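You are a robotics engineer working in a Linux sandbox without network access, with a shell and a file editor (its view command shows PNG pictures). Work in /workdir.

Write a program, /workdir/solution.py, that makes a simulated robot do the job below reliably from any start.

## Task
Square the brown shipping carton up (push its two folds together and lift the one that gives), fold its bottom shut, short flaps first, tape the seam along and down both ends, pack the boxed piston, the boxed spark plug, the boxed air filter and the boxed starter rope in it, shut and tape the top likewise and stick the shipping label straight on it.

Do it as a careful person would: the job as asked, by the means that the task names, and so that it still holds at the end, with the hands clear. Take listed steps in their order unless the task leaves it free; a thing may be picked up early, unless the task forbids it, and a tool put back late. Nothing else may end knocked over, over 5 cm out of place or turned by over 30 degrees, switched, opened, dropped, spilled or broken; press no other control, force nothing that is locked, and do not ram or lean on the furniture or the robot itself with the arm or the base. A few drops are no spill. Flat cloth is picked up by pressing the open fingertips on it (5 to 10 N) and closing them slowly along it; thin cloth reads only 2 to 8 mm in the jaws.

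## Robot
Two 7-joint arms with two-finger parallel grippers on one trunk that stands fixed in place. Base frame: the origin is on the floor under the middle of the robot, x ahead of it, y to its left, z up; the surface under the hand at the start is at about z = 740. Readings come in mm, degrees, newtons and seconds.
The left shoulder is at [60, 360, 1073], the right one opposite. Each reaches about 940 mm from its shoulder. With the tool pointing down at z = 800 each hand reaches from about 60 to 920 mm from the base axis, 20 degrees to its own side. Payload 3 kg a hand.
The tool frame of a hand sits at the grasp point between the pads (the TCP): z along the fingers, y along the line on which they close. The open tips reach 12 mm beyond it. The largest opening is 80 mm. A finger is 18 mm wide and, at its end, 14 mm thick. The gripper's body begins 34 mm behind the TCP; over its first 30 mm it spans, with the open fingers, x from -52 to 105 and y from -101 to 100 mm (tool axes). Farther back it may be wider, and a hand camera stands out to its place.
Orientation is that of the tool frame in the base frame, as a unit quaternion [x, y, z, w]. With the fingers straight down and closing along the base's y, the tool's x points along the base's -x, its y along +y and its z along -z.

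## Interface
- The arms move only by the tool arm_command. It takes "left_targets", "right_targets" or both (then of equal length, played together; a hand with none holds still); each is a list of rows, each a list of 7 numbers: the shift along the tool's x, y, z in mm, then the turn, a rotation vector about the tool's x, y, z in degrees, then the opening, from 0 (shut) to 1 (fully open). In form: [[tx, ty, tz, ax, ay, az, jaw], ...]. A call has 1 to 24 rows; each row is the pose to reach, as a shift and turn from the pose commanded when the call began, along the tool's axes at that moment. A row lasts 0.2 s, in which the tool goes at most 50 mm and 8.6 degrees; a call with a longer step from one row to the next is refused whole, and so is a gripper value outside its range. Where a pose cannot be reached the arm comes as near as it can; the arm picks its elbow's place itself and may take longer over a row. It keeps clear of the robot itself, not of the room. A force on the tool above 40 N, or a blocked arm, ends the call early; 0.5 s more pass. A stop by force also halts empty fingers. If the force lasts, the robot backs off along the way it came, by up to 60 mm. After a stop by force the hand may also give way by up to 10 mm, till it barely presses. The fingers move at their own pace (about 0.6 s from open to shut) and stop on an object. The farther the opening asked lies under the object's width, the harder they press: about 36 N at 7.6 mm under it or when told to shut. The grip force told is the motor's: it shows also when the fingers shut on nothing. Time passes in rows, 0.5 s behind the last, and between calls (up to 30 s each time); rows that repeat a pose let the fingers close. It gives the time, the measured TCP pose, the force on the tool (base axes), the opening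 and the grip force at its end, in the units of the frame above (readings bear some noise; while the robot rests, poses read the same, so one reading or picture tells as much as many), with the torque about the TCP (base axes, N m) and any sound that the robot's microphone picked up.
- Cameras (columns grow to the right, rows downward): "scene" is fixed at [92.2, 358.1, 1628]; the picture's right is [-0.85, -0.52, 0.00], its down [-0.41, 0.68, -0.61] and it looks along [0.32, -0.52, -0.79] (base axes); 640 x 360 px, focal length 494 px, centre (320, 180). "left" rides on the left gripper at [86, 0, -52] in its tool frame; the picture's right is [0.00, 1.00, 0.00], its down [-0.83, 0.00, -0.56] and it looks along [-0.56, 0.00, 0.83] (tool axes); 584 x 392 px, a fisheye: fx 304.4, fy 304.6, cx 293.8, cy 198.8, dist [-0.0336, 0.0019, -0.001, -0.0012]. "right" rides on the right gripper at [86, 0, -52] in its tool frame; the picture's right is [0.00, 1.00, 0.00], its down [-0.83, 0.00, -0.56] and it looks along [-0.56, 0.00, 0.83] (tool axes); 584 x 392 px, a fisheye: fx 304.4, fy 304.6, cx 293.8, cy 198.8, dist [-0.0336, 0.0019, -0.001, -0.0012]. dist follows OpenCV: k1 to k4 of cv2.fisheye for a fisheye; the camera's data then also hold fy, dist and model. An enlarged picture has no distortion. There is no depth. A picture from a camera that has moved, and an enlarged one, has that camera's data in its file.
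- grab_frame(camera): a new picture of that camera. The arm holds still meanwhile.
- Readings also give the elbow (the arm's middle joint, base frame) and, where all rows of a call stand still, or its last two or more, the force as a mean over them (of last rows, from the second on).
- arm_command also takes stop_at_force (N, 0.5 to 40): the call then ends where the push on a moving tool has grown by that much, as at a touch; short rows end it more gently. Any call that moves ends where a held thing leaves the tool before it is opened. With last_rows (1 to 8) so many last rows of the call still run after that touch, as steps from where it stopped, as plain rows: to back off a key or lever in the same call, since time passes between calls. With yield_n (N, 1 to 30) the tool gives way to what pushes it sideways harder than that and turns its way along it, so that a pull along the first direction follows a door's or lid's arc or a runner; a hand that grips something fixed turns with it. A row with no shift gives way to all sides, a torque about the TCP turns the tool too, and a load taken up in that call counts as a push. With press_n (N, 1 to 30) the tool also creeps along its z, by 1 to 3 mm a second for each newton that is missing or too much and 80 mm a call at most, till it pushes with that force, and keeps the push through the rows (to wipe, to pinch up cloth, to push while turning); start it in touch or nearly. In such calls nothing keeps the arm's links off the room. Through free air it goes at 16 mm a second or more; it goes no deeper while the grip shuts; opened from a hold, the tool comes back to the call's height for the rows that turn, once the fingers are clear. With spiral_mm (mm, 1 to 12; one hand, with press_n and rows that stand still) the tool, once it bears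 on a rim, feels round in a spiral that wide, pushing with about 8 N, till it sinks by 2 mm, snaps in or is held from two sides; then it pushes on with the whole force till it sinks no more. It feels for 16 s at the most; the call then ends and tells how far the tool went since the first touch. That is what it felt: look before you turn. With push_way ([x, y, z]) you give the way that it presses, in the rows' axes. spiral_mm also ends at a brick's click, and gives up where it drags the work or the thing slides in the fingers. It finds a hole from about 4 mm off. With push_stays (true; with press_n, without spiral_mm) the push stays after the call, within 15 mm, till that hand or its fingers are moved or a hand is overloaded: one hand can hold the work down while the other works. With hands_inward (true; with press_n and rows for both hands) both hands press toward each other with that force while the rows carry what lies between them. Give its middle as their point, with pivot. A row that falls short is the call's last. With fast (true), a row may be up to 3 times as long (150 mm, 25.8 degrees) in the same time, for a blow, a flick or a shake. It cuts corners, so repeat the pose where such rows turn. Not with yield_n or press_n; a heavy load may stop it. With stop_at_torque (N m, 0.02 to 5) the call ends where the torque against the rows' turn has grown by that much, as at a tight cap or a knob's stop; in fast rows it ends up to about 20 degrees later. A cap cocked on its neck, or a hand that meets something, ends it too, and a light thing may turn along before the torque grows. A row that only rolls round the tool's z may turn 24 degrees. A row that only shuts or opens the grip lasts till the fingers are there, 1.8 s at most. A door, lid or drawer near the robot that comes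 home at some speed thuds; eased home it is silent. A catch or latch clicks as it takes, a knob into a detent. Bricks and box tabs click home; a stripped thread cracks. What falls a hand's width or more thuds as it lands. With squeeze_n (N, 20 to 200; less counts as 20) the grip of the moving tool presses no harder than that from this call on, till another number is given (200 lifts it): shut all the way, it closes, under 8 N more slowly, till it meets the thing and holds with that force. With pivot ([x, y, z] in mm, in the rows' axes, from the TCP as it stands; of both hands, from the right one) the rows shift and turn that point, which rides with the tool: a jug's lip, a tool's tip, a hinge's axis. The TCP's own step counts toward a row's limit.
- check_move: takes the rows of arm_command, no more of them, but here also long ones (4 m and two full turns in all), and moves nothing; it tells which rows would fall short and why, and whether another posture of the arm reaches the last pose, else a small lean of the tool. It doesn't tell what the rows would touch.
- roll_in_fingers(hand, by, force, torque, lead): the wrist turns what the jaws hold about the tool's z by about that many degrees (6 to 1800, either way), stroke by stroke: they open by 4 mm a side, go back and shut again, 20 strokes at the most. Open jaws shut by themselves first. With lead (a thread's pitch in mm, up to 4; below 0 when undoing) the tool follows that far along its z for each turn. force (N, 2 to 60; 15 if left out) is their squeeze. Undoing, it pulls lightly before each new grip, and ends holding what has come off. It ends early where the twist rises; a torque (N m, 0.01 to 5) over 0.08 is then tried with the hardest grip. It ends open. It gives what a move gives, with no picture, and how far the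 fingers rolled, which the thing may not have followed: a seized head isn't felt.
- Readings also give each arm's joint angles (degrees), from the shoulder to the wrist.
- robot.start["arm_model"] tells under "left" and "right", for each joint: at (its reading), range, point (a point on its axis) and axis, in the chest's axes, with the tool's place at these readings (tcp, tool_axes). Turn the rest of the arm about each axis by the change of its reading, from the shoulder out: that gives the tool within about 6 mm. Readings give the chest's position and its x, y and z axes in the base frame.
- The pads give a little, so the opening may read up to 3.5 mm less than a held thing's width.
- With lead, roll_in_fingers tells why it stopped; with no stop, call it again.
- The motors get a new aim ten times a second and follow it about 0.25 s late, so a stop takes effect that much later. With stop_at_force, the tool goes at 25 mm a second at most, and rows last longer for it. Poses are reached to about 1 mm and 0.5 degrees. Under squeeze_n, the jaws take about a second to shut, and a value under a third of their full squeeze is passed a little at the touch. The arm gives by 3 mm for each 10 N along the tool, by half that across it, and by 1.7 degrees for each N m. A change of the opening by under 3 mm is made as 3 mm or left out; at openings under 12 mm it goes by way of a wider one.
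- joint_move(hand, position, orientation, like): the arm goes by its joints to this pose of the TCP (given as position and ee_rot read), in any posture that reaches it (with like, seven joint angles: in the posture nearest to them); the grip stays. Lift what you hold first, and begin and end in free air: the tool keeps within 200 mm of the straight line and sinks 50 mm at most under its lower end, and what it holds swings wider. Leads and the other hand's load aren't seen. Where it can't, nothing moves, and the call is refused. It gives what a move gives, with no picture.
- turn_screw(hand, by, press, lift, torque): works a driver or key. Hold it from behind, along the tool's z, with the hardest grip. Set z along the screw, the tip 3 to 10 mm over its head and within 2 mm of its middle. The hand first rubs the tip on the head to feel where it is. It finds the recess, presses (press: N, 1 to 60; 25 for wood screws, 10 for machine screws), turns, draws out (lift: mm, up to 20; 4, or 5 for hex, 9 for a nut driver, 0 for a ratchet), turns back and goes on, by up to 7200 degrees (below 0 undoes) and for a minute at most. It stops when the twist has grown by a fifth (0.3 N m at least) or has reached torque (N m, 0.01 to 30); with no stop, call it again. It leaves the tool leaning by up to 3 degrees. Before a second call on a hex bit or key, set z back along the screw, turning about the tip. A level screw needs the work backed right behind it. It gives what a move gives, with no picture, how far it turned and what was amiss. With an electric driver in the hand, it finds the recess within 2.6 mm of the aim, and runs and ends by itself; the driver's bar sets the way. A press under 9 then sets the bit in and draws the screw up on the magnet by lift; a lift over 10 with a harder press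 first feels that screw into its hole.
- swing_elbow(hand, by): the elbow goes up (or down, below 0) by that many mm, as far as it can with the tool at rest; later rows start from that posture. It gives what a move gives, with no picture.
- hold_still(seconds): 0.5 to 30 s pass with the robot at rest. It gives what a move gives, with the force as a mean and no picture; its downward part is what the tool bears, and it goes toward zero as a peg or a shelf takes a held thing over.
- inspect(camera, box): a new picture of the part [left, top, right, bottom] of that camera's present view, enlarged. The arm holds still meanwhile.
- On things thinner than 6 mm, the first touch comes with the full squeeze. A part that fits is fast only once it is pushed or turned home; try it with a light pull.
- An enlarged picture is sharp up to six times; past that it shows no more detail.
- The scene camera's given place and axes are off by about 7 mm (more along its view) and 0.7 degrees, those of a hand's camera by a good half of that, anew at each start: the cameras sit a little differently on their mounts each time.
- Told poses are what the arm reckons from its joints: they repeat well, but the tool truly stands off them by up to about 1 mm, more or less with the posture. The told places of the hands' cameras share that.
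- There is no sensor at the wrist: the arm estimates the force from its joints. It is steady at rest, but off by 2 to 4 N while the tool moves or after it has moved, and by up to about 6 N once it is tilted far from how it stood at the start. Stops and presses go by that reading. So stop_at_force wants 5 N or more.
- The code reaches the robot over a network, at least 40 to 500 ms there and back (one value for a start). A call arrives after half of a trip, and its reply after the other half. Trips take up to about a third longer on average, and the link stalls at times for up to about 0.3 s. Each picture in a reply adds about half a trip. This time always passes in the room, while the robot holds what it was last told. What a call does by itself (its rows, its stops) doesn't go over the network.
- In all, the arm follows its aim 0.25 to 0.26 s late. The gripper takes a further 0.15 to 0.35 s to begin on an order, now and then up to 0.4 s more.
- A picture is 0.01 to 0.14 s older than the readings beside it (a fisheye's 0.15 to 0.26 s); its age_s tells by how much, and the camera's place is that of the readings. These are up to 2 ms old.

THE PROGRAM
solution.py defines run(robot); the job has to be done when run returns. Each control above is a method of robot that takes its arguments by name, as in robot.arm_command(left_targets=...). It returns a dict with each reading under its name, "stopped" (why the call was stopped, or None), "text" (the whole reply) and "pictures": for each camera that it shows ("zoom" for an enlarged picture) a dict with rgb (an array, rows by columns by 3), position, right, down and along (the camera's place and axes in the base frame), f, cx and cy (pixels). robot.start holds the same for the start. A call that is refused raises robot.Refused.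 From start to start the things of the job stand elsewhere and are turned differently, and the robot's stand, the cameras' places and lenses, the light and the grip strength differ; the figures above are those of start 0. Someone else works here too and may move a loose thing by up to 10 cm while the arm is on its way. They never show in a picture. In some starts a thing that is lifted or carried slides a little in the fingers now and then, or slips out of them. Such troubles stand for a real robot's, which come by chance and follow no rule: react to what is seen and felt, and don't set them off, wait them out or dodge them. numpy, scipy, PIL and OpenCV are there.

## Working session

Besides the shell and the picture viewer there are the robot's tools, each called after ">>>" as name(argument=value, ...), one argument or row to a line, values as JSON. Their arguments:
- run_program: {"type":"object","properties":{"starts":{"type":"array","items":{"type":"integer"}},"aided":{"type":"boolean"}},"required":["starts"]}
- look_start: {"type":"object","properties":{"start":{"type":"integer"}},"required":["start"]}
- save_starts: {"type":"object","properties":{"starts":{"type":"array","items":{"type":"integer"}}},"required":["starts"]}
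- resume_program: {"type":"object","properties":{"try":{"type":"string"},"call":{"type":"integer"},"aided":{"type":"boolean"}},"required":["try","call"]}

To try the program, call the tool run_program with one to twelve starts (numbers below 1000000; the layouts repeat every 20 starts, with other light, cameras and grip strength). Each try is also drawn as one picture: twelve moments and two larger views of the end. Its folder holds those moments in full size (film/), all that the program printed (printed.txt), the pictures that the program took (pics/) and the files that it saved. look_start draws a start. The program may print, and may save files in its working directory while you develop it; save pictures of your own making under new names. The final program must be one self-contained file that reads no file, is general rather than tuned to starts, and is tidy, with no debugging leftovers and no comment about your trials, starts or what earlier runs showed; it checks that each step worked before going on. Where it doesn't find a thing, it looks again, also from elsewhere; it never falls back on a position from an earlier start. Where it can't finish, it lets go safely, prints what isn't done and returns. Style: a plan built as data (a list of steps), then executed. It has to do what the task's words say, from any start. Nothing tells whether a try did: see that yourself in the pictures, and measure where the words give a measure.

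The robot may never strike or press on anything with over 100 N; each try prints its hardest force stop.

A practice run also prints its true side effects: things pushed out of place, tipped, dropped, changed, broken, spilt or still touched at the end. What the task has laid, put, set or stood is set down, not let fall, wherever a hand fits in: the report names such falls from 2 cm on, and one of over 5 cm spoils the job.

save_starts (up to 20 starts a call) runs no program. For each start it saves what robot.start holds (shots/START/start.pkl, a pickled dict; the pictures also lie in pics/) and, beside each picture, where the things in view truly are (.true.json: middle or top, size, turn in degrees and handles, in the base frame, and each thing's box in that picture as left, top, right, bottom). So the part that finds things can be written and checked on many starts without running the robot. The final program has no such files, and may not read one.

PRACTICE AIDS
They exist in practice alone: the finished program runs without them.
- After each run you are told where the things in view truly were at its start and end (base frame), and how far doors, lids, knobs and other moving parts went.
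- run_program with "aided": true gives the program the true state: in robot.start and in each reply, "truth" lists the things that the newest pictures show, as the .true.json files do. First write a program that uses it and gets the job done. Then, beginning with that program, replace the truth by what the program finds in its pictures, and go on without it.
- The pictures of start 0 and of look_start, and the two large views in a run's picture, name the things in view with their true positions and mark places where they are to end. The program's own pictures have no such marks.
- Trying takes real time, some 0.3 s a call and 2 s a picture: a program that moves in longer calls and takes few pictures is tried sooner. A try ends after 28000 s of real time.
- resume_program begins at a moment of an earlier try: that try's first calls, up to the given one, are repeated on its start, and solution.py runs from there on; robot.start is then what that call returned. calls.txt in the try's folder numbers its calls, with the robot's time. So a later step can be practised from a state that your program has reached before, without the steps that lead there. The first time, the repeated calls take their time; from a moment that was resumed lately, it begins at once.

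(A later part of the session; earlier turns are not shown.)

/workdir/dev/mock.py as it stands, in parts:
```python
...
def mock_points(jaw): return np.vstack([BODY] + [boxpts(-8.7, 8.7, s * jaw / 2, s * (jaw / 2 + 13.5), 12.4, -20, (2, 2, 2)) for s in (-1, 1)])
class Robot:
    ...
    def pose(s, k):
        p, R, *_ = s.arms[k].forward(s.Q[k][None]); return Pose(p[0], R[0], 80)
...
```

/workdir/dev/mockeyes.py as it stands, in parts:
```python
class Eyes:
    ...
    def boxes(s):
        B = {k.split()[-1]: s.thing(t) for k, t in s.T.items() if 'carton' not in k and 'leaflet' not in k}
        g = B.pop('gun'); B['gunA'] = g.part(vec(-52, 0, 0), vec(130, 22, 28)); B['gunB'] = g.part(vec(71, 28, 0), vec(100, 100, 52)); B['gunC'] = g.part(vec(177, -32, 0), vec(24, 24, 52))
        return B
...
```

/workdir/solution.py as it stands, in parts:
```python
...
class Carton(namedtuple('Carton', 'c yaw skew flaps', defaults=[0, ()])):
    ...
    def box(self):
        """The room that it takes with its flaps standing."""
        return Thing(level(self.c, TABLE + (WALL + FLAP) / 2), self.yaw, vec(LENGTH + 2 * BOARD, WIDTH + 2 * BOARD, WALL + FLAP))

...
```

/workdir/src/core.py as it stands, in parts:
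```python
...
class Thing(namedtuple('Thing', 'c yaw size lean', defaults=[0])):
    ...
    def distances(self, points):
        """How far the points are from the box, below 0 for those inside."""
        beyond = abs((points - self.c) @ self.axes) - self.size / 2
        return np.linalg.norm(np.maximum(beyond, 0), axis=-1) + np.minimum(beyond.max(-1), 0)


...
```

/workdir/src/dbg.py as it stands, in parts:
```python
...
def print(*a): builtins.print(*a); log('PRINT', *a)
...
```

```bash
cd /workdir && cat src/view.py
```

```text
# ---------------------------------------------------------------- pictures

SHARP, SOFT, WIDE = range(3)           # how far an edge's trace is spread
CAMERA_AT = vec(86, 0, -52)
CAMERA_AXES = np.column_stack([Y, vec(-.827, 0, -.562), vec(-.562, 0, .827)])


def looking(eye, target, down):
    """The hand's pose that puts its camera at eye, looking at target."""
    z = unit(target - eye)
    y = unit(down - z * (down @ z))
    R = np.column_stack([np.cross(y, z), y, z]) @ CAMERA_AXES.T
    return Pose(eye - R @ CAMERA_AT, R, 80)


def blurred(image, sigma):
    return cv2.GaussianBlur(image, (0, 0), sigma, borderType=cv2.BORDER_CONSTANT)


def sample(image, u, v):
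    values = cv2.remap(image, u.reshape(-1, u.shape[-1]), v.reshape(-1, v.shape[-1]), cv2.INTER_LINEAR)
    return values.reshape(u.shape + image.shape[2:])


def floor_plan(x, y, z, step):
    """Points of a level plane as an image: rows along x, columns along y."""
    return np.dstack(np.broadcast_arrays(np.arange(*x, step)[:, None], np.arange(*y, step), z))


class View:
    """A hand camera's picture. `mount` is a small turn that corrects the camera's told axes.

    `tone` holds brightness, redness and blueness against the table's wood; `edges` the edges' strength and direction.
    """

    def __init__(self, picture, mount, jaw=80):
        self.picture, self.p = picture, vec(*picture['position'])
        self.R = self.axes(mount)
        red, green, blue = np.moveaxis(np.log(picture['rgb'].astype(np.float32) + 12), 2, 0)
        self.colour = np.dstack([(red + green + blue) / 3, red - green, blue - green])
        gap = max(0, 1.4 * jaw - 22)
        half = np.array([(228, 4), (284, 100), (284, 320), (221, 320), (gap + 76, 260), (gap, 260), (gap, 362)])
        clear_of_fingers = np.vstack([half, half[::-1] * (-1, 1)]) + (picture['cx'], 0)
        self.usable = cv2.fillPoly(np.zeros_like(red), [np.int32(clear_of_fingers)], 1)
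        wood = self.colour[(self.usable > 0) & (self.colour[..., 0] > 4.4) & (abs(self.colour[..., 2] + .32) < .2)]
        plain = wood[wood[:, 1] <= np.percentile(wood[:, 1], 40)] if len(wood) else np.zeros((1, 3), np.float32)
        self.tone = blurred(self.colour, 1) - np.median(plain, 0)
        smooth = blurred(self.colour * np.float32([1, 3, 1.5]), 1.2)
        du, dv = (cv2.Sobel(smooth, -1, *order, scale=1 / 8) for order in ((1, 0), (0, 1)))
        steep = np.sqrt((du * du + dv * dv).sum(2))
        edges = np.dstack([(du * du - dv * dv).sum(2), 2 * (du * dv).sum(2)]) * (self.usable / (steep + 1e-6) / (steep + .04))[..., None]
        self.edges = [blurred(edges, .8), blurred(edges, 2.7), blurred(edges, 1.5) + blurred(edges, 5)]

    def axes(self, mount):
        told = np.column_stack([self.picture[name] for name in ('right', 'down', 'along')])
        return told @ Rotation.from_rotvec(mount, degrees=True).as_matrix()

    def pixels(self, points):
        picture = self.picture
        x, y, z = np.moveaxis(np.float32((points - self.p) @ self.R), -1, 0)
        r = np.hypot(x, y) + 1e-6
        angle = np.arctan2(r, z)
        k = angle / r * np.polyval(np.float32([*picture['dist'][::-1], 1]), angle * angle)
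        return np.float32(picture['cx'] + picture['f'] * k * x), np.float32(picture['cy'] + picture['fy'] * k * y)

    def at(self, image, points):
        return sample(image, *self.pixels(points))

    def support(self, points, steps, spread):
        """How clearly the picture has an edge at each point, running along its step."""
        (u, v), (u2, v2) = self.pixels(points), self.pixels(points + steps)
        du, dv = u2 - u, v2 - v
        edges = sample(self.edges[spread], u, v)
        return (edges[..., 0] * (dv * dv - du * du) - 2 * edges[..., 1] * du * dv) / (du * du + dv * dv + 1e-6)

    def sees(self, points, panels):
        """Whether the panels leave the points in sight, for each hypothesis."""
        corner, a, b = np.moveaxis(np.float32(panels), 2, 0)
        normal = np.cross(a, b)
        into = np.linalg.inv(np.stack([a, b, normal / np.linalg.norm(normal, axis=-1, keepdims=True)], -1))
        eye = into @ (np.float32(self.p) - corner)[..., None]
        local = into @ np.float32(points).transpose(0, 2, 1)[:, None] - into @ corner[..., None]
        depth = local[:, :, 2]
        way = depth / (depth - eye[:, :, 2] + 1e-3)
        u, v = (local[:, :, k] + (eye[:, :, k] - local[:, :, k]) * way for k in (0, 1))
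        return ~((depth * np.sign(eye[:, :, 2]) < -1.5) & (abs(u - .5) < .5) & (abs(v - .5) < .5)).any(1)


def calibrate(views):
    """The correction of a camera's mount that makes its rays to the same marks meet."""
    plan = floor_plan((150, 950), (views[0].p[1] - 400, views[0].p[1] + 400), TABLE + 20, 1.25)
    found, pairs = [], []
    for view in views:
        grey = np.clip(view.at(view.colour[..., 0], plan) * 110 - 380, 0, 255).astype(np.uint8)
        usable = cv2.erode(view.at(view.usable, plan).astype(np.uint8), np.ones((15, 15)))
        marks, looks = cv2.SIFT_create(1500, contrastThreshold=.01).detectAndCompute(grey, usable)
        if len(marks) < 20:
            raise Trouble('a camera shows too little')
        found.append((view, plan[0, 0] + 1.25 * np.array([(mark.pt[1] - .25, mark.pt[0] - .25, 0) for mark in marks]), looks))
    for (view, spots, looks), (other, other_spots, other_looks) in combinations(found, 2):
        unlike = cdist(looks, other_looks) + 1e3 * (cdist(spots, other_spots) > 70)
        best, second = np.sort(unlike, 1)[:, :2].T
        sure = (best < .7 * second) & (best < 250)
        pairs.append(((view, spots[sure]), (other, other_spots[unlike.argmin(1)[sure]])))

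    def misses(mount):
        gaps = [mount / .4]
        for pair in pairs:
            rays = [(spots - view.p) @ view.R @ view.axes(mount).T for view, spots in pair]
            slopes = [ray[:, :2] / ray[:, 2:] for ray in rays]
            hits = [view.p[:2] + slope * (TABLE + 20 - view.p[2]) for (view, _), slope in zip(pair, slopes)]
            gap, drift = hits[0] - hits[1], slopes[0] - slopes[1]
            height = -(gap * drift).sum(1, keepdims=True) / ((drift * drift).sum(1, keepdims=True) + .02 ** 2)
            gaps.append(np.c_[gap + height * drift, .02 * height].ravel())
        return np.concatenate(gaps)

    rough = least_squares(misses, np.zeros(3), loss='soft_l1', f_scale=.7).x
    return least_squares(misses, rough, loss='cauchy', f_scale=.7).x


# ---------------------------------------------------------------- paints: how much a pixel looks like a material

def ramp(values, low, high):
    return np.clip((values - low) / (high - low), 0, 1)


def tint(view):
    """The colour as a complex number, 0 for white."""
    return view.tone[..., 1] + .11 + 1j * (view.tone[..., 2] - .255)


def hued(hue, least):
    def paint(view):
        colour = tint(view) * np.exp(-1j * np.radians(hue))
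        return ramp(colour.real - 2.5 * abs(colour.imag), least, least + .12)
    return paint


def wooden(view):
    return ramp(view.tone[..., 0], -.5, -.3) * ramp(view.tone[..., 2], .16, .1)


def not_wooden(view):
    return ramp(np.hypot(view.tone[..., 1], view.tone[..., 2]), .1, .2)


def brown(view):
    return ramp(view.tone[..., 1], .025, .055) * ramp(view.tone[..., 2], .12, .06)


def orange(view):
    return ramp(view.tone[..., 1], .11, .15)


def white(view):
    return ramp(view.tone[..., 0], .15, .35) * ramp(abs(tint(view)), .16, .1)


def grey(view):
    return ramp(view.tone[..., 0], -.35, -.2) * ramp(abs(tint(view)), .15, .1)


def dark(view):
    return ramp(view.tone[..., 0], -.1, -.3) * ramp(abs(tint(view) - .06j), .2, .13)


def showing(views, paint):
    """A function that tells how strongly the views show this paint at given points."""
    images = [np.float32(np.dstack([paint(view) * view.usable, view.usable])) for view in views]

    def at(points):
        total = sum(view.at(image, points) for view, image in zip(views, images))
        return total[..., 0] / np.maximum(total[..., 1], 1)
    return at


def densest(views, region, z, *paints):
    """The point of a level region where these paints (paint, radius) gather most."""
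    plan = floor_plan(*region, z, 4)
    heat = np.prod([blurred(showing(views, paint)(plan), radius / 4) for paint, radius in paints], 0)
    return plan.reshape(-1, 3)[heat.argmax()]


# ---------------------------------------------------------------- shapes
# A shape is an array (hypothesis, part, vector, xyz); its parts are panels [corner, side, side] or lines [start, step].

def placed(parts, x, y, yaw):
    flat = (parts[..., 0] + 1j * parts[..., 1]) * np.exp(1j * np.radians(yaw))[:, None, None]
    flat[:, :, 0] += (x + 1j * y)[:, None]
    return np.stack(np.broadcast_arrays(flat.real, flat.imag, parts[..., 2]), -1)


def borders(panels):
    corner, a, b = np.moveaxis(panels, 2, 0)
    return np.stack([np.concatenate([corner, corner + b, corner, corner + a], 1), np.concatenate([a, a, b, b], 1)], 2)


def tube_shape(x, y, yaw, skew):
    """The carton lying on a long wall: square at a skew of 0, flat at -88."""
    rise = WIDTH * (cos(skew)[:, None] * Z - sin(skew)[:, None] * X)
    run = LENGTH * X + 0 * rise
    corner, panels = (TABLE + BOARD + 1) * Z - (run + rise * X) / 2, []
    for side, half in ((rise, WALL / 2 - 3), (run, WALL / 2), (-rise, WALL / 2 - 3)):
        way = side / np.linalg.norm(side, axis=1, keepdims=True)
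        face = corner + BOARD * np.cross(way, Y)
        panels.append(np.broadcast_arrays(face - half * Y, side, 2 * half * Y))
        panels += [np.broadcast_arrays(face + 2 * way + k * half * Y, side - 4 * way, k * FLAP * Y) for k in (-1, 1)]
        corner = corner + side
    return placed(np.transpose(panels, (2, 0, 1, 3)), x, y, yaw)


def carton_shape(z, x, y, yaw, skew, *flaps):
    """The standing carton with its walls' middle at z; flaps for which no angle is given stand up."""
    across = cos(skew)[:, None] * Y - sin(skew)[:, None] * X
    along, panels = X + 0 * across, []
    walls = [(k * along, LENGTH, WIDTH * across, z + WALL / 2 - 4) for k in (1, -1)] + [(k * across, WIDTH, LENGTH * along, z + WALL / 2) for k in (-1, 1)]
    for (outward, span, side, hinge), angle in zip_longest(walls, flaps):
        middle, top = outward * span / 2 + hinge * Z, FLAP if angle is None else 0
        panels.append(np.broadcast_arrays(middle + outward * BOARD / 2 - side * .505 + top * Z, side * 1.01, (TABLE + BOARD - hinge - top) * Z))
        if angle is not None:
            s, c = sin(angle + 0 * x)[:, None], cos(angle + 0 * x)[:, None]
            panels.append(np.broadcast_arrays(middle + (outward * c + Z * s) * BOARD * (1 + s) / 2 - side * .49, side * .98, FLAP * (Z * c - outward * s)))
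    return placed(np.transpose(panels, (2, 0, 1, 3)), x, y, yaw)


def box_shape(box, x, y, yaw):
    """A box's top and sides; of a sheet only its face."""
    a, b, c = (turn(X, box.lean) * box.size).T
    top = box.c[2] * Z + (c - a - b) / 2
    panels = [[top, a, b], [top, a, -c], [top, b, -c], [top + b, a, -c], [top + a, b, -c]]
    return placed(np.array([part for part in panels if min(np.linalg.norm(part[1:], axis=1)) > 5][:5 if box.size.min() > 5 else 1]), x, y, yaw)


def gun_shape(x, y, yaw):
    """The outline of the tape gun's handle and the rims of its hub and roll; x and y give the place to grip."""
    handle = borders(np.array([[[vec(-115, -HANDLE_WIDTH / 2, TABLE + 39), 128 * X, HANDLE_WIDTH * Y]]]))[0, [0, 1, 0, 1, 0, 1, 2, 3]]
    rims = [[level(HUB, TABLE + 55) + radius * heading(angle), radius * (heading(angle + 20) - heading(angle))]
            for radius in (37.5, 54.5) for angle in range(0, 360, 20)]
    return placed(np.array([*handle, *rims]), x, y, yaw)


def edge_match(views, shape, spread):
    """How well the views bear out each hypothesis' edges."""
    solid, k = shape.shape[2] == 3, np.linspace(.1, .9, 5)
    starts, steps = np.moveaxis(borders(shape) if solid else shape, 2, 0)
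    points = (starts[:, :, None] + steps[:, :, None] * k[:, None]).reshape(len(shape), -1, 3)
    total = seen = 0
    for view in views:
        weights = view.at(view.usable, points) * (view.sees(points, shape) if solid else 1)
        total += (view.support(points, np.repeat(steps, len(k), 1) / 50, spread) * weights).sum(1)
        seen += weights.sum(1)
    return total / (seen + points.shape[1] / 10)


def paint_match(shown, panels):
    """How much of each hypothesis' panels has the paint that is shown."""
    corner, a, b = np.moveaxis(panels[:, :, :, None], 2, 0)
    u, v = grid((.12, .88, 3), (.12, .88, 3)).T[..., None]
    return shown((corner + u * a + v * b).reshape(len(panels), -1, 3)).mean(1)


def best_of(score, middle, span, trials, rounds):
    """The values within middle +- span that score best."""
    crowd = middle + span * np.random.default_rng(0).uniform(-1, 1, (trials // 100, 100, len(span)))
    scores = np.concatenate([score(*batch.T) for batch in crowd])
    crowd = np.vstack([middle, np.vstack(crowd)[np.argsort(-scores)[:12 * len(span)]]])
    return differential_evolution(lambda values: -score(*values), np.c_[middle - span, middle + span], init=crowd, maxiter=rounds, seed=0,
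                                  strategy='randtobest1bin', recombination=.9, tol=1e-3, polish=False, vectorized=True, updating='deferred').x


Fit = namedtuple('Fit', 'score edges paint values')


def fit(views, shape, middle, span, paint=None, spread=SHARP):
    """The values (x, y, yaw, ...) within middle +- span for which the shape best matches the views."""
    shown, span = paint and showing(views, paint), vec(*span)

    def painted(form):
        return paint_match(shown, form) if paint else np.ones(len(form))

    def score(spread, *values):
        form = shape(*values)
        return edge_match(views, form, spread) + painted(form) / 2

    rough = best_of(partial(score, WIDE), vec(*middle), span, 3000, 10 * len(span))
    fine = best_of(partial(score, spread), rough, np.minimum(span, 5), 200, 8 * len(span))
    form = shape(*fine[:, None])
    return Fit(score(spread, *fine[:, None])[0], edge_match(views, form, spread)[0], painted(form)[0], fine)
```

```bash
cd /workdir && cat src/find.py; cat src/dbg.py; cat dev/mock.py; cat dev/mall
```

```text
# ---------------------------------------------------------------- finding things
# A finder takes views, a guess and how far from it to search; it returns the thing, or None if it is not sure.

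def around(guess, reach):
    return [(middle - reach, middle + reach) for middle in guess.c[:2]]


def moved_to(thing, values):
    return thing._replace(c=vec(*values[:2], thing.c[2]), yaw=values[2])


def find_tube(views, guess, reach):
    """The carton before it is stood up: flat, or raised and lying on a long wall."""
    if reach > 60:
        guess = guess._replace(c=densest(views, around(guess, reach + 250), TABLE + 10, (brown, 90)))
    best = max(fit(views, tube_shape, [*guess.c[:2], guess.yaw, skew], [min(reach, 70)] * 2 + [reach / 3, span], brown)
               for skew, span in ((-88, .1), (-45, 23), (0, 22)))
    x, y, yaw, skew = best.values
    return Carton(vec(x, y, TABLE + BOARD + WIDTH / 2 * cos(skew)), yaw, skew) if best.edges > .2 and best.paint > .8 else None


def find_carton(views, guess, reach):
    """The standing carton; the last of the guess' folded flaps may be at any angle."""
    def attempt(middles, spans):
        return fit(views, partial(carton_shape, guess.c[2]), [*guess.c[:2], guess.yaw, 0, *middles], [reach, reach, 4 + reach / 5, 8, *spans], brown, SOFT)

    earlier = guess.flaps[:-1]
    options = [attempt(earlier, [12] * len(earlier))]
    if guess.flaps:
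        options.append(attempt([*earlier, 62], [12] * len(earlier) + [52]))
    best = max(options)
    return moved_to(guess, best.values)._replace(skew=best.values[3], flaps=tuple(best.values[4:])) if best.edges > .2 and best.paint > .7 else None


def find_shut_carton(views, guess, reach):
    best = fit(views, lambda *values: carton_shape(guess.c[2], *values, 90, 90, 90, 90), [*guess.c[:2], guess.yaw, 0], [reach, reach, 4 + reach / 5, 5], brown, SOFT)
    return moved_to(guess, best.values)._replace(skew=best.values[3]) if best.edges > .15 and best.paint > .7 else None


def find_gun(views, guess, reach):
    if reach > 60:
        hub = densest(views, around(guess, reach + 100), TABLE + 55, (hued(354, .2), 25), (hued(300, .3), 40))
        handle, red = grid((-180, -70, 12), (-33, -25, 2), (-16, -16, 1)), showing(views, hued(354, .2))
        yaw = max(range(-180, 180, 4), key=lambda yaw: red(hub + handle @ turn(Z, yaw).T).mean())
        guess = moved_to(guess, [*(hub - turn(Z, yaw) @ HUB)[:2], yaw])
    best = fit(views, gun_shape, [*guess.c[:2], guess.yaw], [20, 20, 8])
    return moved_to(guess, best.values) if best.edges > .5 else None


def find_box(name, views, guess, reach):
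    """One of the boxed parts, lying on any of its faces."""
    size, *colour = BOXES[name]
    if reach < 60:
        options, span = [guess], [reach, reach, 15]
    else:
        middle = densest(views, around(guess, reach), TABLE + 30, (hued(*colour), 14))
        faces = {round(size[order[2]] / 10): size[order] for order in ([1, 2, 0], [0, 2, 1], [0, 1, 2])}
        options, span = [Thing(level(middle, TABLE + sides[2] / 2), 0, sides) for sides in faces.values()], [size.max() / 2 + 8] * 2 + [95]
    fits = [(fit(views, partial(box_shape, box), [*box.c[:2], box.yaw], span, not_wooden), box) for box in options]
    best, box = max(fits, key=lambda found: found[0].edges + .06 * (found[1].size[2] == size[2]))
    return moved_to(box, best.values) if best.edges > .3 and best.paint > .45 else None


def find_label(views, guess, reach):
    """The label; found afresh, it lies on its feeder, which is toward its own y."""
    span = [reach, reach, 15]
    if reach > 60:
        guess, span = guess._replace(c=densest(views, around(guess, reach), guess.c[2], (white, 25), (dark, 35))), [45, 45, 95]
    best = fit(views, partial(box_shape, guess), [*guess.c[:2], guess.yaw], span, white)
    label = moved_to(guess, best.values)
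    if reach > 60:
        rim = grid((-45, 45, 9), (64, 78, 3), (0, 0, 1))
        label = max(label, label._replace(yaw=label.yaw + 180), key=lambda way: showing(views, dark)(way.c + rim @ way.axes.T).mean())
    return label if best.edges > .4 and best.paint > .4 else None


def find_leaflet(views, guess, reach):
    best = fit(views, partial(box_shape, guess), [*guess.c[:2], guess.yaw], [reach / 2, reach, 25], grey)
    return moved_to(guess, best.values) if best.edges > .3 else None


def taped_parts(views, carton):
    """How much of the seam (0) and of the upper part of each end wall (1, -1) these views show taped."""
    end = LENGTH / 2 + BOARD
    strips = {k: grid((k * end, k * end, 1), (-12, 12, 3), (-36, -8, 5)) if k else grid((-110, 110, 23), (-12, 12, 3), (0, 0, 1)) for k in views}
    return {k: showing([views[k]], orange)(carton.top + strips[k] @ turn(Z, carton.yaw).T).mean() for k in views}


def find_table_edge(views):
    plan = floor_plan((120, 600), (-700, 400), TABLE, 2)
    wood = showing(views, wooden)(plan).mean(1)
    return plan[np.argmax(np.convolve(wood, [1, 1, 2, 3, 0, -3, -2, -1, -1], 'valid')) + 4, 0, 0]


class Eyes:
    """Takes pictures with the hands' cameras."""

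    def __init__(self, robot, hands):
        self.robot, self.hands = robot, hands
        self.mounts = {side: np.zeros(3) for side in SIDES}
        self.views = {}

    def view(self, side):
        """What the camera shows from where the hand is."""
        self.robot.hold_still(seconds=.5)
        picture = self.robot.grab_frame(camera=side)['pictures'][side]
        self.views[side] = View(picture, self.mounts[side], self.hands.pose(side).jaw)
        return self.views[side]

    def look(self, side, eye, target, down=X):
        self.hands.ready(side, [looking(eye, target, down)])
        return self.view(side)

    def scan(self, side):
        """Views of one hand's half of the table; the first two, turned against each other, show how the camera sits."""
        k = 1 if side == 'left' else -1
        middle, wide, outer = vec(500, k * 280, TABLE), vec(560, k * 200, TABLE), vec(660, 170, TABLE) if k > 0 else vec(560, -490, TABLE)
        views = [self.look(side, level(middle, HIGH), middle, heading(yaw)) for yaw in (70, -70)]
        views += [self.look(side, level(wide - 120 * X, 1260), wide), self.look(side, level(outer - 80 * X, HIGH), outer)]
        self.mounts[side] = calibrate(views)
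        self.hands.ready(side, [PARKED[side]])
        return [View(view.picture, self.mounts[side]) for view in views]

    def viewpoints(self, side, target, height):
        """Views of the target, one after the other: from above, then from elsewhere."""
        for offset in (vec(-50, 0, 0), vec(-90, 130, 0), vec(-90, -130, 0)):
            try:
                yield self.look(side, at_ease(side, target + offset, height), target)
            except Trouble as trouble:
                print(f'No view from there: {trouble}.')

    def find(self, name, side, finder, guess, reach=30, height=1220):
        """Looks for a thing where it is expected, then farther afield and from elsewhere."""
        views = []
        for view in self.viewpoints(side, guess.c, height):
            views.append(view)
            thing = finder([view], guess, reach) or finder(views[-2:], guess, max(reach, 150))
            if thing:
                return thing
        raise Trouble(f'the {name} is not to be seen')




# ================================================================ development only
import sys, pickle, builtins, traceback, time, base64
from PIL import Image
np.set_printoptions(precision=1, suppress=True, linewidth=200)
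_LOG = open('log.txt', 'w')
def log(*a): builtins.print(*a, file=_LOG, flush=True)
def print(*a): builtins.print(*a); log('PRINT', *a)
def truth(rep):
    t = rep.get('truth')
    if isinstance(t, dict): t = t['things']
    return {x['name']: x for x in t or []}
def angles(T):
    c = T.get('brown shipping carton')
    return (f"{c['centre']} {c['yaw']:.0f} {c['tilt']} " if c else '') + ' '.join(sorted(''.join(w[0] for w in n.split()[3:]).rstrip('f') + f"={t['now']:.0f}" for n, t in T.items() if 'now' in t and n.split()[3:] not in (['back', 'wall'],) and (abs(t['now']) > 3.5)))
def true_carton(T):
    g = lambda n, k='centre': vec(*T['brown shipping carton' + n][k]) if 'brown shipping carton' + n in T else None
    pairs = [(g(' left wall'), g(' right wall')), (g(''), g(' back wall'))]
    cs = [(a + b) / 2 for a, b in pairs if a is not None and b is not None]
    t = T.get('brown shipping carton')
    return (np.mean(cs, 0), t['yaw']) if cs and t else None
class Spy:
    def __init__(s, robot):
        s._r = robot; s.start = dict(robot.start); s.Refused = robot.Refused; s.n = 0; s.T = {}; s.where = {}; s.t = 0
        if 'arm_model' not in s.start: s.start['arm_model'] = MODEL['arm_model']; s.start['chest position'] = MODEL['chest position']
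    def __getattr__(s, k):
        f = getattr(s._r, k)
        def call(**kw):
            try: r = f(**kw)
            except s.Refused as e: log('   REFUSED', k, str(e)[:150]); s.n += 1; raise
            s.n += 1; s.t = r.get('time', s.t)
            if k == 'grab_frame':
                s.T = truth(r)
                for n, t in s.T.items():
                    if 'centre' in t and (n == 'brown shipping carton' or 'carton' not in n):
                        if n in s.where and 'carton' not in n and np.linalg.norm(s.where[n] - t['centre']) > 12: log('   MOVED', n, s.where[n], t['centre'], t['yaw'], t.get('tilt'))
                        s.where[n] = vec(*t['centre'])
            if k == 'joint_move': log('   jm', kw['hand'], vec(*r[kw['hand'] + '_joint angles']).round())
            for l in r['text'].split('\n'):
                if l and (('heard' in l) or 'leant' in l or 'out of reach' in l): log(f'   > #{s.n}', l[:150])
            if r.get('stopped') and 'as much as' not in r['stopped']: log(f'   STOP #{s.n}', r['stopped'][:160])
            return r
        return call
_move = Hands.move
def move(self, *a, **k):
    try: return _move(self, *a, **k)
    finally:
        f = sys._getframe(1)
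        while f.f_code.co_name in ('go', 'both', 'shift', 'set_jaw', 'move'): f = f.f_back
        s = ''.join(f" | {side[0]} z{self.pose(side).p[2]:.0f} d{self.pose(side).p - self.aim[side].p} F{self.force(side)} w{self.pose(side).jaw}" for side in SIDES if self.aim[side].p[2] < HIGH - 5 or self.aim[side].jaw == 0)
        if s: log(f"  . #{self.robot.n} {f.f_code.co_name}+{f.f_lineno - f.f_code.co_firstlineno}{s}")
Hands.move = move
_fit, FITS = fit, []
def fit(*a):
    f = _fit(*a); FITS.append(f); return f
_view, NV = Eyes.view, [0]
def view(self, side):
    v = _view(self, side); NV[0] += 1; job = JOB[0]
    pickle.dump(dict(pic=v.picture, T=self.robot.T, mount=self.mounts[side], pose=tuple(self.hands.pose(side)), step=STEP[0], carton=job.carton and tuple(job.carton)), open(f'v{NV[0]:02d}.pkl', 'wb'))
    return v
Eyes.view = view
def logged(name):
    f = globals()[name]
    def g(*a):
        t0 = time.process_time(); r = f(*a); T = JOB[0].hands.robot.T; err = ''
        key = {'find_gun': 'red tape gun', 'find_label': 'shipping label', 'find_box': 'boxed ' + str(a[0])}.get(name)
        if r and key in T:
            c = vec(*T[key]['centre']) + (turn(Z, T[key]['yaw']) @ vec(-37.1, -16.9, 0) if name == 'find_gun' else 0); err = f"err {(r.c - c)[:2]} {wrap(r.yaw - T[key]['yaw'], 90):.1f}"
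        if r and isinstance(r, Carton):
            t = true_carton(T); err = (f'err {(r.c - t[0])[:2]} {wrap(r.yaw - t[1], 90):.1f}' if t else '') + f' skew {r.skew:.0f} {vec(*r.flaps).round()} | {angles(T).split("]")[-1]}'
        log(f'   v{NV[0]:02d}', name[5:], *a[:name == 'find_box'], '/'.join(f'{x.edges:.2f},{x.paint:.2f}' for x in FITS).replace('0.', '.'), f'{r.c[:2]} {r.yaw:.1f}' if r else 'NONE', err, f'{time.process_time() - t0:.0f}s'); FITS.clear()
        return r
    globals()[name] = g
for _n in ('find_tube', 'find_carton', 'find_shut_carton', 'find_gun', 'find_box', 'find_label', 'find_leaflet'): logged(_n)
_tp = taped_parts
def taped_parts(*a): r = _tp(*a); log('   taped', {k: round(float(v), 2) for k, v in r.items()}); return r
def after(name, side):
    f = getattr(Job, name)
    def g(self, *a): r = f(self, *a); shot(self, side, f'{name}{NV[0]}'); T = self.hands.robot.T.get('red tape gun'); p = self.hands.pose('right'); log('   gun in hand', T and ((vec(*T['centre']) - p.p) @ p.R @ GUN_GRIP.T, T['yaw'], T['tilt'])); return r
    setattr(Job, name, g)
for _n in ('take_gun', 'hold_shut', 'roll_tape'): after(_n, 'right')
_succeeds = succeeds
def succeeds(job, name, deed):
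    def traced(job):
        try: deed(job)
        except Trouble: log('   @', [f'{f.name}' for f in traceback.extract_tb(sys.exc_info()[2])][1:]); raise
    return _succeeds(job, name, traced)
JOB, STEP = [None], ['']
def plain(x):
    if isinstance(x, dict): return {k: plain(v) for k, v in x.items()}
    if isinstance(x, (Thing, Carton, Pose)): return (type(x).__name__, tuple(x))
    return x
def rich(x):
    if isinstance(x, dict): return {k: rich(v) for k, v in x.items()}
    if isinstance(x, tuple): return globals()[x[0]](*x[1])
    return x
def shot(job, side, name):
    rep = job.hands.robot.grab_frame(camera=side); Image.fromarray(rep['pictures'][side]['rgb']).save(name + '.png')
    pickle.dump(dict(pic=rep['pictures'][side], T=truth(rep), mount=job.eyes.mounts.get(side), pose=side in SIDES and tuple(job.hands.pose(side)), carton=tuple(job.carton)), open(f'w_{name}.pkl', 'wb'))
def start_job(robot):
    job = JOB[0] = Job(Spy(robot))
    if STATE:
        st = rich(pickle.loads(base64.b64decode(STATE))); job.eyes.mounts = st.pop('mounts'); job.hands.aim = st.pop('aim'); job.__dict__.update(st)
        for arm in job.hands.arms.values(): arm.obstacles = [job.things['leaflet']]
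    return job
def run(robot):
    job = start_job(robot); t0 = time.time()
    for i, step in list(enumerate(PLAN))[FIRST:LAST]:
        STEP[0] = step.name; log(f'== {i} {step.name} [{job.hands.robot.t:.0f}s] #{job.hands.robot.n} real {time.time() - t0:.0f}')
        st = {k: v for k, v in job.__dict__.items() if k not in ('hands', 'eyes', 'sight')}
        pickle.dump((CALL0 + job.hands.robot.n, plain(dict(st, mounts=job.eyes.mounts, aim=job.hands.aim))), open(f's{i:02d}.pkl', 'wb'))
        try: ok = carry_out(job, step)
        except Exception: log(traceback.format_exc()[-900:]); builtins.print('CRASH', step.name); return
        if not ok: print('GAVE UP', step.name); return
    log('== end', f'[{job.hands.robot.t:.0f}s] real {time.time() - t0:.0f}'); builtins.print('done')
"""usage: python3 dev/mock.py layouts... ; kinematic dry run of the plan in tmp/plan.py"""
import sys, os, pickle, json, glob, builtins, traceback, time
os.chdir('/workdir/tmp')
for f in ('core', 'view', 'find', 'skills', 'plan'): exec(open(f'/workdir/src/{f}.py').read())
np.set_printoptions(precision=0, suppress=True, linewidth=200)
V = os.environ.get('V')
def log(*a):
    if V: print(*a)
def layout(s):
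    T = {}
    for f in glob.glob(f'/workdir/shots/{s}/pics/*.true.json'):
        d = json.load(open(f)); d = d['things'] if isinstance(d, dict) else d
        for t in d: T[t['name']] = t
    extra = json.load(open('/workdir/dev/extra.json')).get(str(s), {})
    T.update(extra); return T
def boxpts(x0, x1, y0, y1, z0, z1, n=(3, 3, 3)): return [(x, y, z) for x in np.linspace(x0, x1, n[0]) for y in np.linspace(y0, y1, n[1]) for z in np.linspace(z0, z1, n[2])]
BODY = np.array(boxpts(-20, 20, -100, 100, -36, -100, (2, 11, 3)) + boxpts(-52, -28, -16, 16, -46, -82, (2, 2, 2)) + [(x, y, z) for y in (-13, 13) for x, z in ((78, -48), (95, -59), (115, -72), (105, -90))])
def mock_points(jaw): return np.vstack([BODY] + [boxpts(-8.7, 8.7, s * jaw / 2, s * (jaw / 2 + 13.5), 12.4, -20, (2, 2, 2)) for s in (-1, 1)])
class Robot:
    class Refused(Exception): pass
    def __init__(s, n):
        s.start = pickle.load(open(f'/workdir/shots/{n}/start.pkl', 'rb')); s.T = layout(n)
        s.arms = {k: Arm(s.start, k) for k in SIDES}; s.Q = {k: vec(*s.start[k + '_joint angles']) for k in SIDES}
        s.aim = {k: s.pose(k) for k in SIDES}; s.t = 0; s.reset(); s.calls = 0; s.jaw = {k: 80 for k in SIDES}
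    def reset(s): s.worst = {'left': 99, 'right': 99, 'apart': 999, 'leaf': 999, 'obj': (999, '')}; s.jm = 0
    def pose(s, k):
        p, R, *_ = s.arms[k].forward(s.Q[k][None]); return Pose(p[0], R[0], 80)
    def reply(s, stopped=None, text='heard: snap'):
        r = dict(stopped=stopped, text=text, time=s.t); s.calls += 1
        for k in SIDES:
            q = s.pose(k); r[k + '_position'] = q.p; r[k + '_ee_rot'] = Rotation.from_matrix(q.R).as_quat(); r[k + '_gripper_width'] = s.jaw[k]
            r[k + '_wrist_force'] = vec(0, 0, 0); r[k + '_joint angles'] = s.Q[k]; r[k + '_finger_force'] = 0; r[k + '_torque'] = vec(0, 0, 0)
        return r
    def check(s):
        B = {k: s.hands.arms[k].balls(s.Q[k][None])[0] for k in SIDES}
        for k in SIDES:
            s.worst[k] = min(s.worst[k], s.hands.arms[k].comfort(s.Q[k][None], None)[0])
            c = B[k][:, :3]; r = B[k][:, 3]; d = s.leaf.distances(c) - r
            if V == '2' and d.min() < min(0, s.worst['leaf']): print(k, d.argmin(), c[d.argmin()], s.Q[k])
            s.worst['leaf'] = min(s.worst['leaf'], d.min())
            q = s.pose(k); P = q.p + mock_points(s.jaw[k]) @ q.R.T
            for name, box in s.boxes.items():
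                if any(w in s.step for w in ((['tape the'] if 'gun' in name else ['label'] if name in ('label', 'feeder') else [name]))): continue
                d = abs((P - box.c) @ box.axes) - box.size / 2; d = np.linalg.norm(np.maximum(d, 0), axis=1) + np.minimum(d.max(1), 0)
                e = abs((c[14:19] - box.c) @ box.axes) - box.size / 2; e = np.linalg.norm(np.maximum(e, 0), axis=1) - r[14:19]
                s.worst['obj'] = min(s.worst['obj'], (min(d.min(), e.min()), k[0] + ':' + name))
        s.worst['apart'] = min(s.worst['apart'], (cdist(B['left'][:, :3], B['right'][:, :3]) - B['right'][:, 3] - B['left'][:, 3:]).min())
    def arm_command(s, **kw):
        rows = {k: kw[k + '_targets'] for k in SIDES if k + '_targets' in kw}; st = dict(s.aim); n = len(next(iter(rows.values()))); assert n <= 24
        for i in range(n):
            for k, rr in rows.items():
                row = np.array(rr[i]); q = Pose(st[k].p + st[k].R @ row[:3], st[k].R @ Rotation.from_rotvec(row[3:6], degrees=True).as_matrix(), 80)
                g = s.aim[k].gap(q); assert kw.get('fast') or (g[0] <= 50.01 and g[1] <= 8.61), g
                s.aim[k] = q; s.jaw[k] = row[6] * 80 or 22
                for _ in range(3): s.Q[k] = np.clip(s.arms[k].step(s.Q[k][None], q)[0][0], s.arms[k].low, s.arms[k].high)
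                if max(s.pose(k).gap(q)) > 2: s.aim[k] = s.pose(k); return s.reply(None, 'out of reach')
            s.check(); s.t += .2
        s.t += .9
        return s.reply('as much as was asked' if 'stop_at_force' in kw else None)
    def joint_move(s, hand, position, orientation, like):
        q = Pose(vec(*position), Rotation.from_quat(orientation).as_matrix(), 80); Q = vec(*like)
        for _ in range(5): Q = s.arms[hand].step(Q[None], q)[0][0]
        Q0 = s.Q[hand]; keep = dict(s.worst)
        for k in np.linspace(0, 1, 9):
            s.Q[hand] = Q0 + k * (Q - Q0); s.check()
        s.worst.update({k: keep[k] for k in SIDES})
        s.aim[hand] = q; s.jm += 1; s.t += 3.5; log('    jm', hand, Q); return s.reply()
    def hold_still(s, seconds): s.t += seconds; return s.reply()
NAMES = ['q1','q2','q3','q4','q5','q6','q7','sing','elbz','wall','wristz','mast','other']
def parts(arm, q, other=None):
    Q = q[None]; B = arm.balls(Q); centres, radii = B[..., :3], B[0, :, 3]; elbow, wrist = centres[:, 5:7].mean(1), centres[:, 14:16]
    m = [*np.minimum(Q - arm.low, arm.high - Q)[0], q[5] - 3, (elbow[0, 2] - 1020) / 4, (480 - elbow[0, 1]) / 3, (wrist[..., 2].min() - 820) / 2, (np.hypot(centres[..., 0], centres[..., 1]) - radii - 60).min() / 3,
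         99 if other is None else (cdist(centres[0], other[:, :3]) - radii[:, None] - other[:, 3]).min() / 2]
    return f'{NAMES[int(np.argmin(m))]}={min(m):.0f}'
_bp = Arm.best_posture
def best_posture(self, path, now, others):
    tr, m = _bp(self, path, now, others)
    self.why = 'first pose unreachable' if tr is None else f'{m:.0f}: ' + ' '.join(parts(self, q, o) + ('' if max(Pose(*[a[0] for a in self.forward(q[None])[:2]], 0).gap(p)) < 2 else '(FAR)') for q, o, p in zip(tr, others, path)) + f' q0={tr[0]}'
    if V and m < 8: print('      ', self.why)
    return tr, m
Arm.best_posture = best_posture

ROBOT = [None]
def thing(name):
    t = ROBOT[0].T[name]
    if name == 'red tape gun': return Thing(vec(*t['centre']) + turn(Z, t['yaw']) @ vec(-37.1, -16.9, 0), t['yaw'], vec(0, 0, 0))
    return Thing(vec(*t['centre']), t['yaw'], vec(*t['size']))
class View:
    picture = None
    def __init__(s, *a): pass
def view(self, side): self.views[side] = View(); return self.views[side]
Eyes.view = view
calibrate = lambda views: np.zeros(3)
find_table_edge = lambda views: ROBOT[0].edge
def find_tube(views, guess, reach):
    if reach > 200: c = ROBOT[0].T['brown shipping carton']; return Carton(level(vec(*c['centre']) + 85 * heading(c['yaw']), TABLE + 5), c['yaw'] % 360, -88)
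    return guess._replace(c=level(guess.c, TABLE + BOARD + 85 * cos(guess.skew)))
def find_carton(views, guess, reach): return guess._replace(flaps=(90, 90, 44, 44)[:len(guess.flaps)])
find_shut_carton = lambda views, guess, reach: guess
find_gun = lambda views, guess, reach: thing('red tape gun')
find_box = lambda name, views, guess, reach: thing('boxed ' + name) if reach > 60 else guess
taped_parts = lambda views, carton: {k: 1 for k in views}
find_label = lambda views, guess, reach: guess if guess.c[2] > 830 else thing('shipping label')._replace(size=LABEL)
find_leaflet = lambda views, guess, reach: ROBOT[0].leaf
def require(c, m):
    if not c and 'room' in m: raise Trouble(m)
def check_square(self): self.carton = self.carton._replace(skew=0); self.see_carton(find_tube)
def bear(self, pose, normal, force, unloaded):
    off = -normal * (3 if abs(normal[2]) < .5 else 0)
    self.hands.go('right', pose.by(off)); return off
Job.bear = bear
DRAGS, _dc = [], Job.draw_clear
def draw_clear(self, *a): DRAGS.append(1); _dc(self, *a)
Job.draw_clear = draw_clear
if os.path.exists('/workdir/tmp/plan.py'): exec(open('/workdir/tmp/plan.py').read())
def dry(n):
    robot = ROBOT[0] = Robot(n); robot.edge = robot.T['red tape gun']['centre'][0] - 214; lf = json.load(open(f'/workdir/tmp/leaf{n}.json')); robot.leaf = Thing(vec(*lf[:3]), lf[3], LEAFLET, -27)
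    job = Job(robot); robot.hands = job.hands; out = []; t0 = time.process_time()
    g, lab = thing('red tape gun'), thing('shipping label')
    robot.boxes = B = {k: thing('boxed ' + k) for k in BOXES}; B['label'] = lab.part(*PARTS['label'][0]); B['feeder'] = lab.part(*PARTS['label'][1])
    B['gunA'] = g.part(vec(-52, 0, 0), vec(130, 22, 28)); B.update({f'gunB{k}': g.part(HUB, vec(106, 28, 52))._replace(yaw=30 * k) for k in range(6)}); B['gunC'] = g.part(vec(177, -32, 0), vec(24, 24, 52))
    for step in PLAN[int(os.environ.get('A', 0)):int(os.environ.get('B', 99))]:
        robot.reset(); bad = ''; name = robot.step = step.name; c0 = job.carton
        try: step.action(job); (check_square if 'square' in name else step.check)(job)
        except Trouble as e: bad = ' !!' + str(e) + ' @' + ','.join(f.name for f in traceback.extract_tb(e.__traceback__)[2:]) + ('\n      ' + job.hands.arms[str(e).split()[1]].why if 'posture' in str(e) else '')
        if 'square' in name and not bad: out.append(f'{c0.c[:2]}{c0.yaw:.0f}>{(job.carton.c - 45 * job.carton.along - c0.c)[:2]}{job.carton.yaw:.0f}')
        if 'upright' in name and not bad: out.append(f'berth{job.berth.c[:2]}')
        if 'pack' in name: B.pop(name[9:]); out += ['DRAG ' + name[9:]] * len(DRAGS); DRAGS.clear()
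        short = ''.join(w[:3] for w in name.split() if w not in ('the', 'flap', 'fold', 'carton'))
        w = robot.worst; msg = f"{short}[l{w['left']:.0f} r{w['right']:.0f} a{w['apart']:.0f} f{w['leaf']:.0f} {w['obj'][1]}{w['obj'][0]:.0f} j{robot.jm}]{bad}"
        if V or bad or min(w['left'], w['right']) < 2.5 or w['apart'] < 2 or w['leaf'] < 5 or w['obj'][0] < 6: out.append(msg)
        log(msg)
        if bad: break
    print(n, f'e{robot.edge:.0f} t{robot.t:.0f} c{robot.calls} cpu{time.process_time() - t0:.0f}', *([] if V else out), flush=True)
for n in map(int, sys.argv[1:]): dry(n)
#!/bin/bash
cd /workdir; export OMP_NUM_THREADS=1 OPENBLAS_NUM_THREADS=1
(python3 dev/mock.py 0 1 2 3 4 5 6 7 8 9 > tmp/m1 2>&1 &  python3 dev/mock.py 10 11 12 13 14 15 16 17 18 19 > tmp/m2 2>&1; wait); cat tmp/m1 tmp/m2 | cut -c1-${1:-260}
```

```bash
cd /workdir && ls tmp/plan.py 2>/dev/null; cat > tmp/plan.py <<'EOF'
_chk = Robot.check
def check(s):
    w0 = s.worst['obj']
    _chk(s)
    if s.worst['obj'] != w0 and s.worst['obj'][0] < 8:
        f = sys._getframe(1)
        while f.f_code.co_name in ('go', 'both', 'shift', 'set_jaw', 'move', 'arm_command'): f = f.f_back
        q = s.pose('right'); box = s.boxes[s.worst['obj'][1][2:]]
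        P = mock_points(s.jaw['right']); W = q.p + P @ q.R.T; d = box.distances(W)
        print(f.f_code.co_name, f.f_lineno - f.f_code.co_firstlineno, s.worst['obj'], q.p, 'pt', P[d.argmin()], W[d.argmin()], d.min())
Robot.check = check
EOF
for n in 18 0 4; do A=0 B=3 python3 dev/mock.py $n | tail -12; done; rm tmp/plan.py
```

```text
tmp/plan.py
square_up 13 (np.float64(4.022159511705695), 'r:gunB4') [ 626. -432.  809.] pt [ 9. 18. 12.] [ 609. -446.  799.] 4.022159511705695
square_up 13 (np.float64(-3.544843037111356), 'r:gunB4') [ 626. -434.  799.] pt [ 9. 18. 12.] [ 610. -448.  789.] -3.544843037111356
square_up 13 (np.float64(-5.160701575334066), 'r:gunB4') [ 626. -436.  789.] pt [ 9. 18. 12.] [ 610. -449.  779.] -5.160701575334066
square_up 14 (np.float64(-5.166531728891314), 'r:gunB4') [ 626. -436.  783.] pt [ 9. 18. 12.] [ 610. -449.  773.] -5.166531728891314
square_up 14 (np.float64(-5.172361879374364), 'r:gunB4') [ 626. -436.  777.] pt [ 9. 18. 12.] [ 610. -449.  767.] -5.172361879374364
square_up 14 (np.float64(-5.178192029856945), 'r:gunB4') [ 626. -436.  771.] pt [ 9. 18. 12.] [ 610. -449.  761.] -5.178192029856945
square_up 15 (np.float64(-5.1820787976285985), 'r:gunB4') [ 626. -436.  767.] pt [ 9. 18. 12.] [ 610. -449.  757.] -5.1820787976285985
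square_up 15 (np.float64(-5.185965564619551), 'r:gunB4') [ 626. -436.  763.] pt [ 9. 18. 12.] [ 610. -449.  753.] -5.185965564619551
square_up 15 (np.float64(-5.189852331610901), 'r:gunB4') [ 626. -436.  759.] pt [ 9. 18. 12.] [ 610. -449.  749.] -5.189852331610901
18 e380 t155 c56 cpu8 [ 565. -215.]282>[30.  0.]278 squup[l22 r17 a82 f102 r:gunB4-5 j2]
square_up 15 (np.float64(7.97455935563238), 'r:gunB3') [ 440. -426.  763.] pt [ 20. -80. -36.] [ 521. -436.  802.] 7.97455935563238
square_up 15 (np.float64(4.835961666107319), 'r:gunB3') [ 440. -426.  759.] pt [ 20. -80. -36.] [ 521. -436.  798.] 4.835961666107319
0 e280 t157 c59 cpu9 [ 421. -218.]271>[15. 15.]271 squup[l12 r16 a70 f137 r:gunB35 j3]
square_up 15 (np.float64(6.795261164151043), 'r:gunB2') [ 551. -428.  763.] pt [  20. -100.  -36.] [ 648. -452.  802.] 6.795261164151043
square_up 15 (np.float64(2.795262988657555), 'r:gunB2') [ 551. -428.  759.] pt [  20. -100.  -36.] [ 648. -452.  798.] 2.795262988657555
square_up 16 (np.float64(2.7942287819074636), 'r:gunB2') [ 551. -425.  759.] pt [  20. -100.  -36.] [ 649. -450.  798.] 2.7942287819074636
square_up 16 (np.float64(2.7931945752636693), 'r:gunB2') [ 551. -423.  759.] pt [  20. -100.  -36.] [ 649. -447.  798.] 2.7931945752636693
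square_up 16 (np.float64(2.792160368619193), 'r:gunB2') [ 552. -420.  759.] pt [  20. -100.  -36.] [ 649. -444.  798.] 2.792160368619193
4 e380 t122 c43 cpu7 [ 579. -206.]263>[0. 0.]263 squup[l15 r16 a138 f140 r:gunB23 j0]
```

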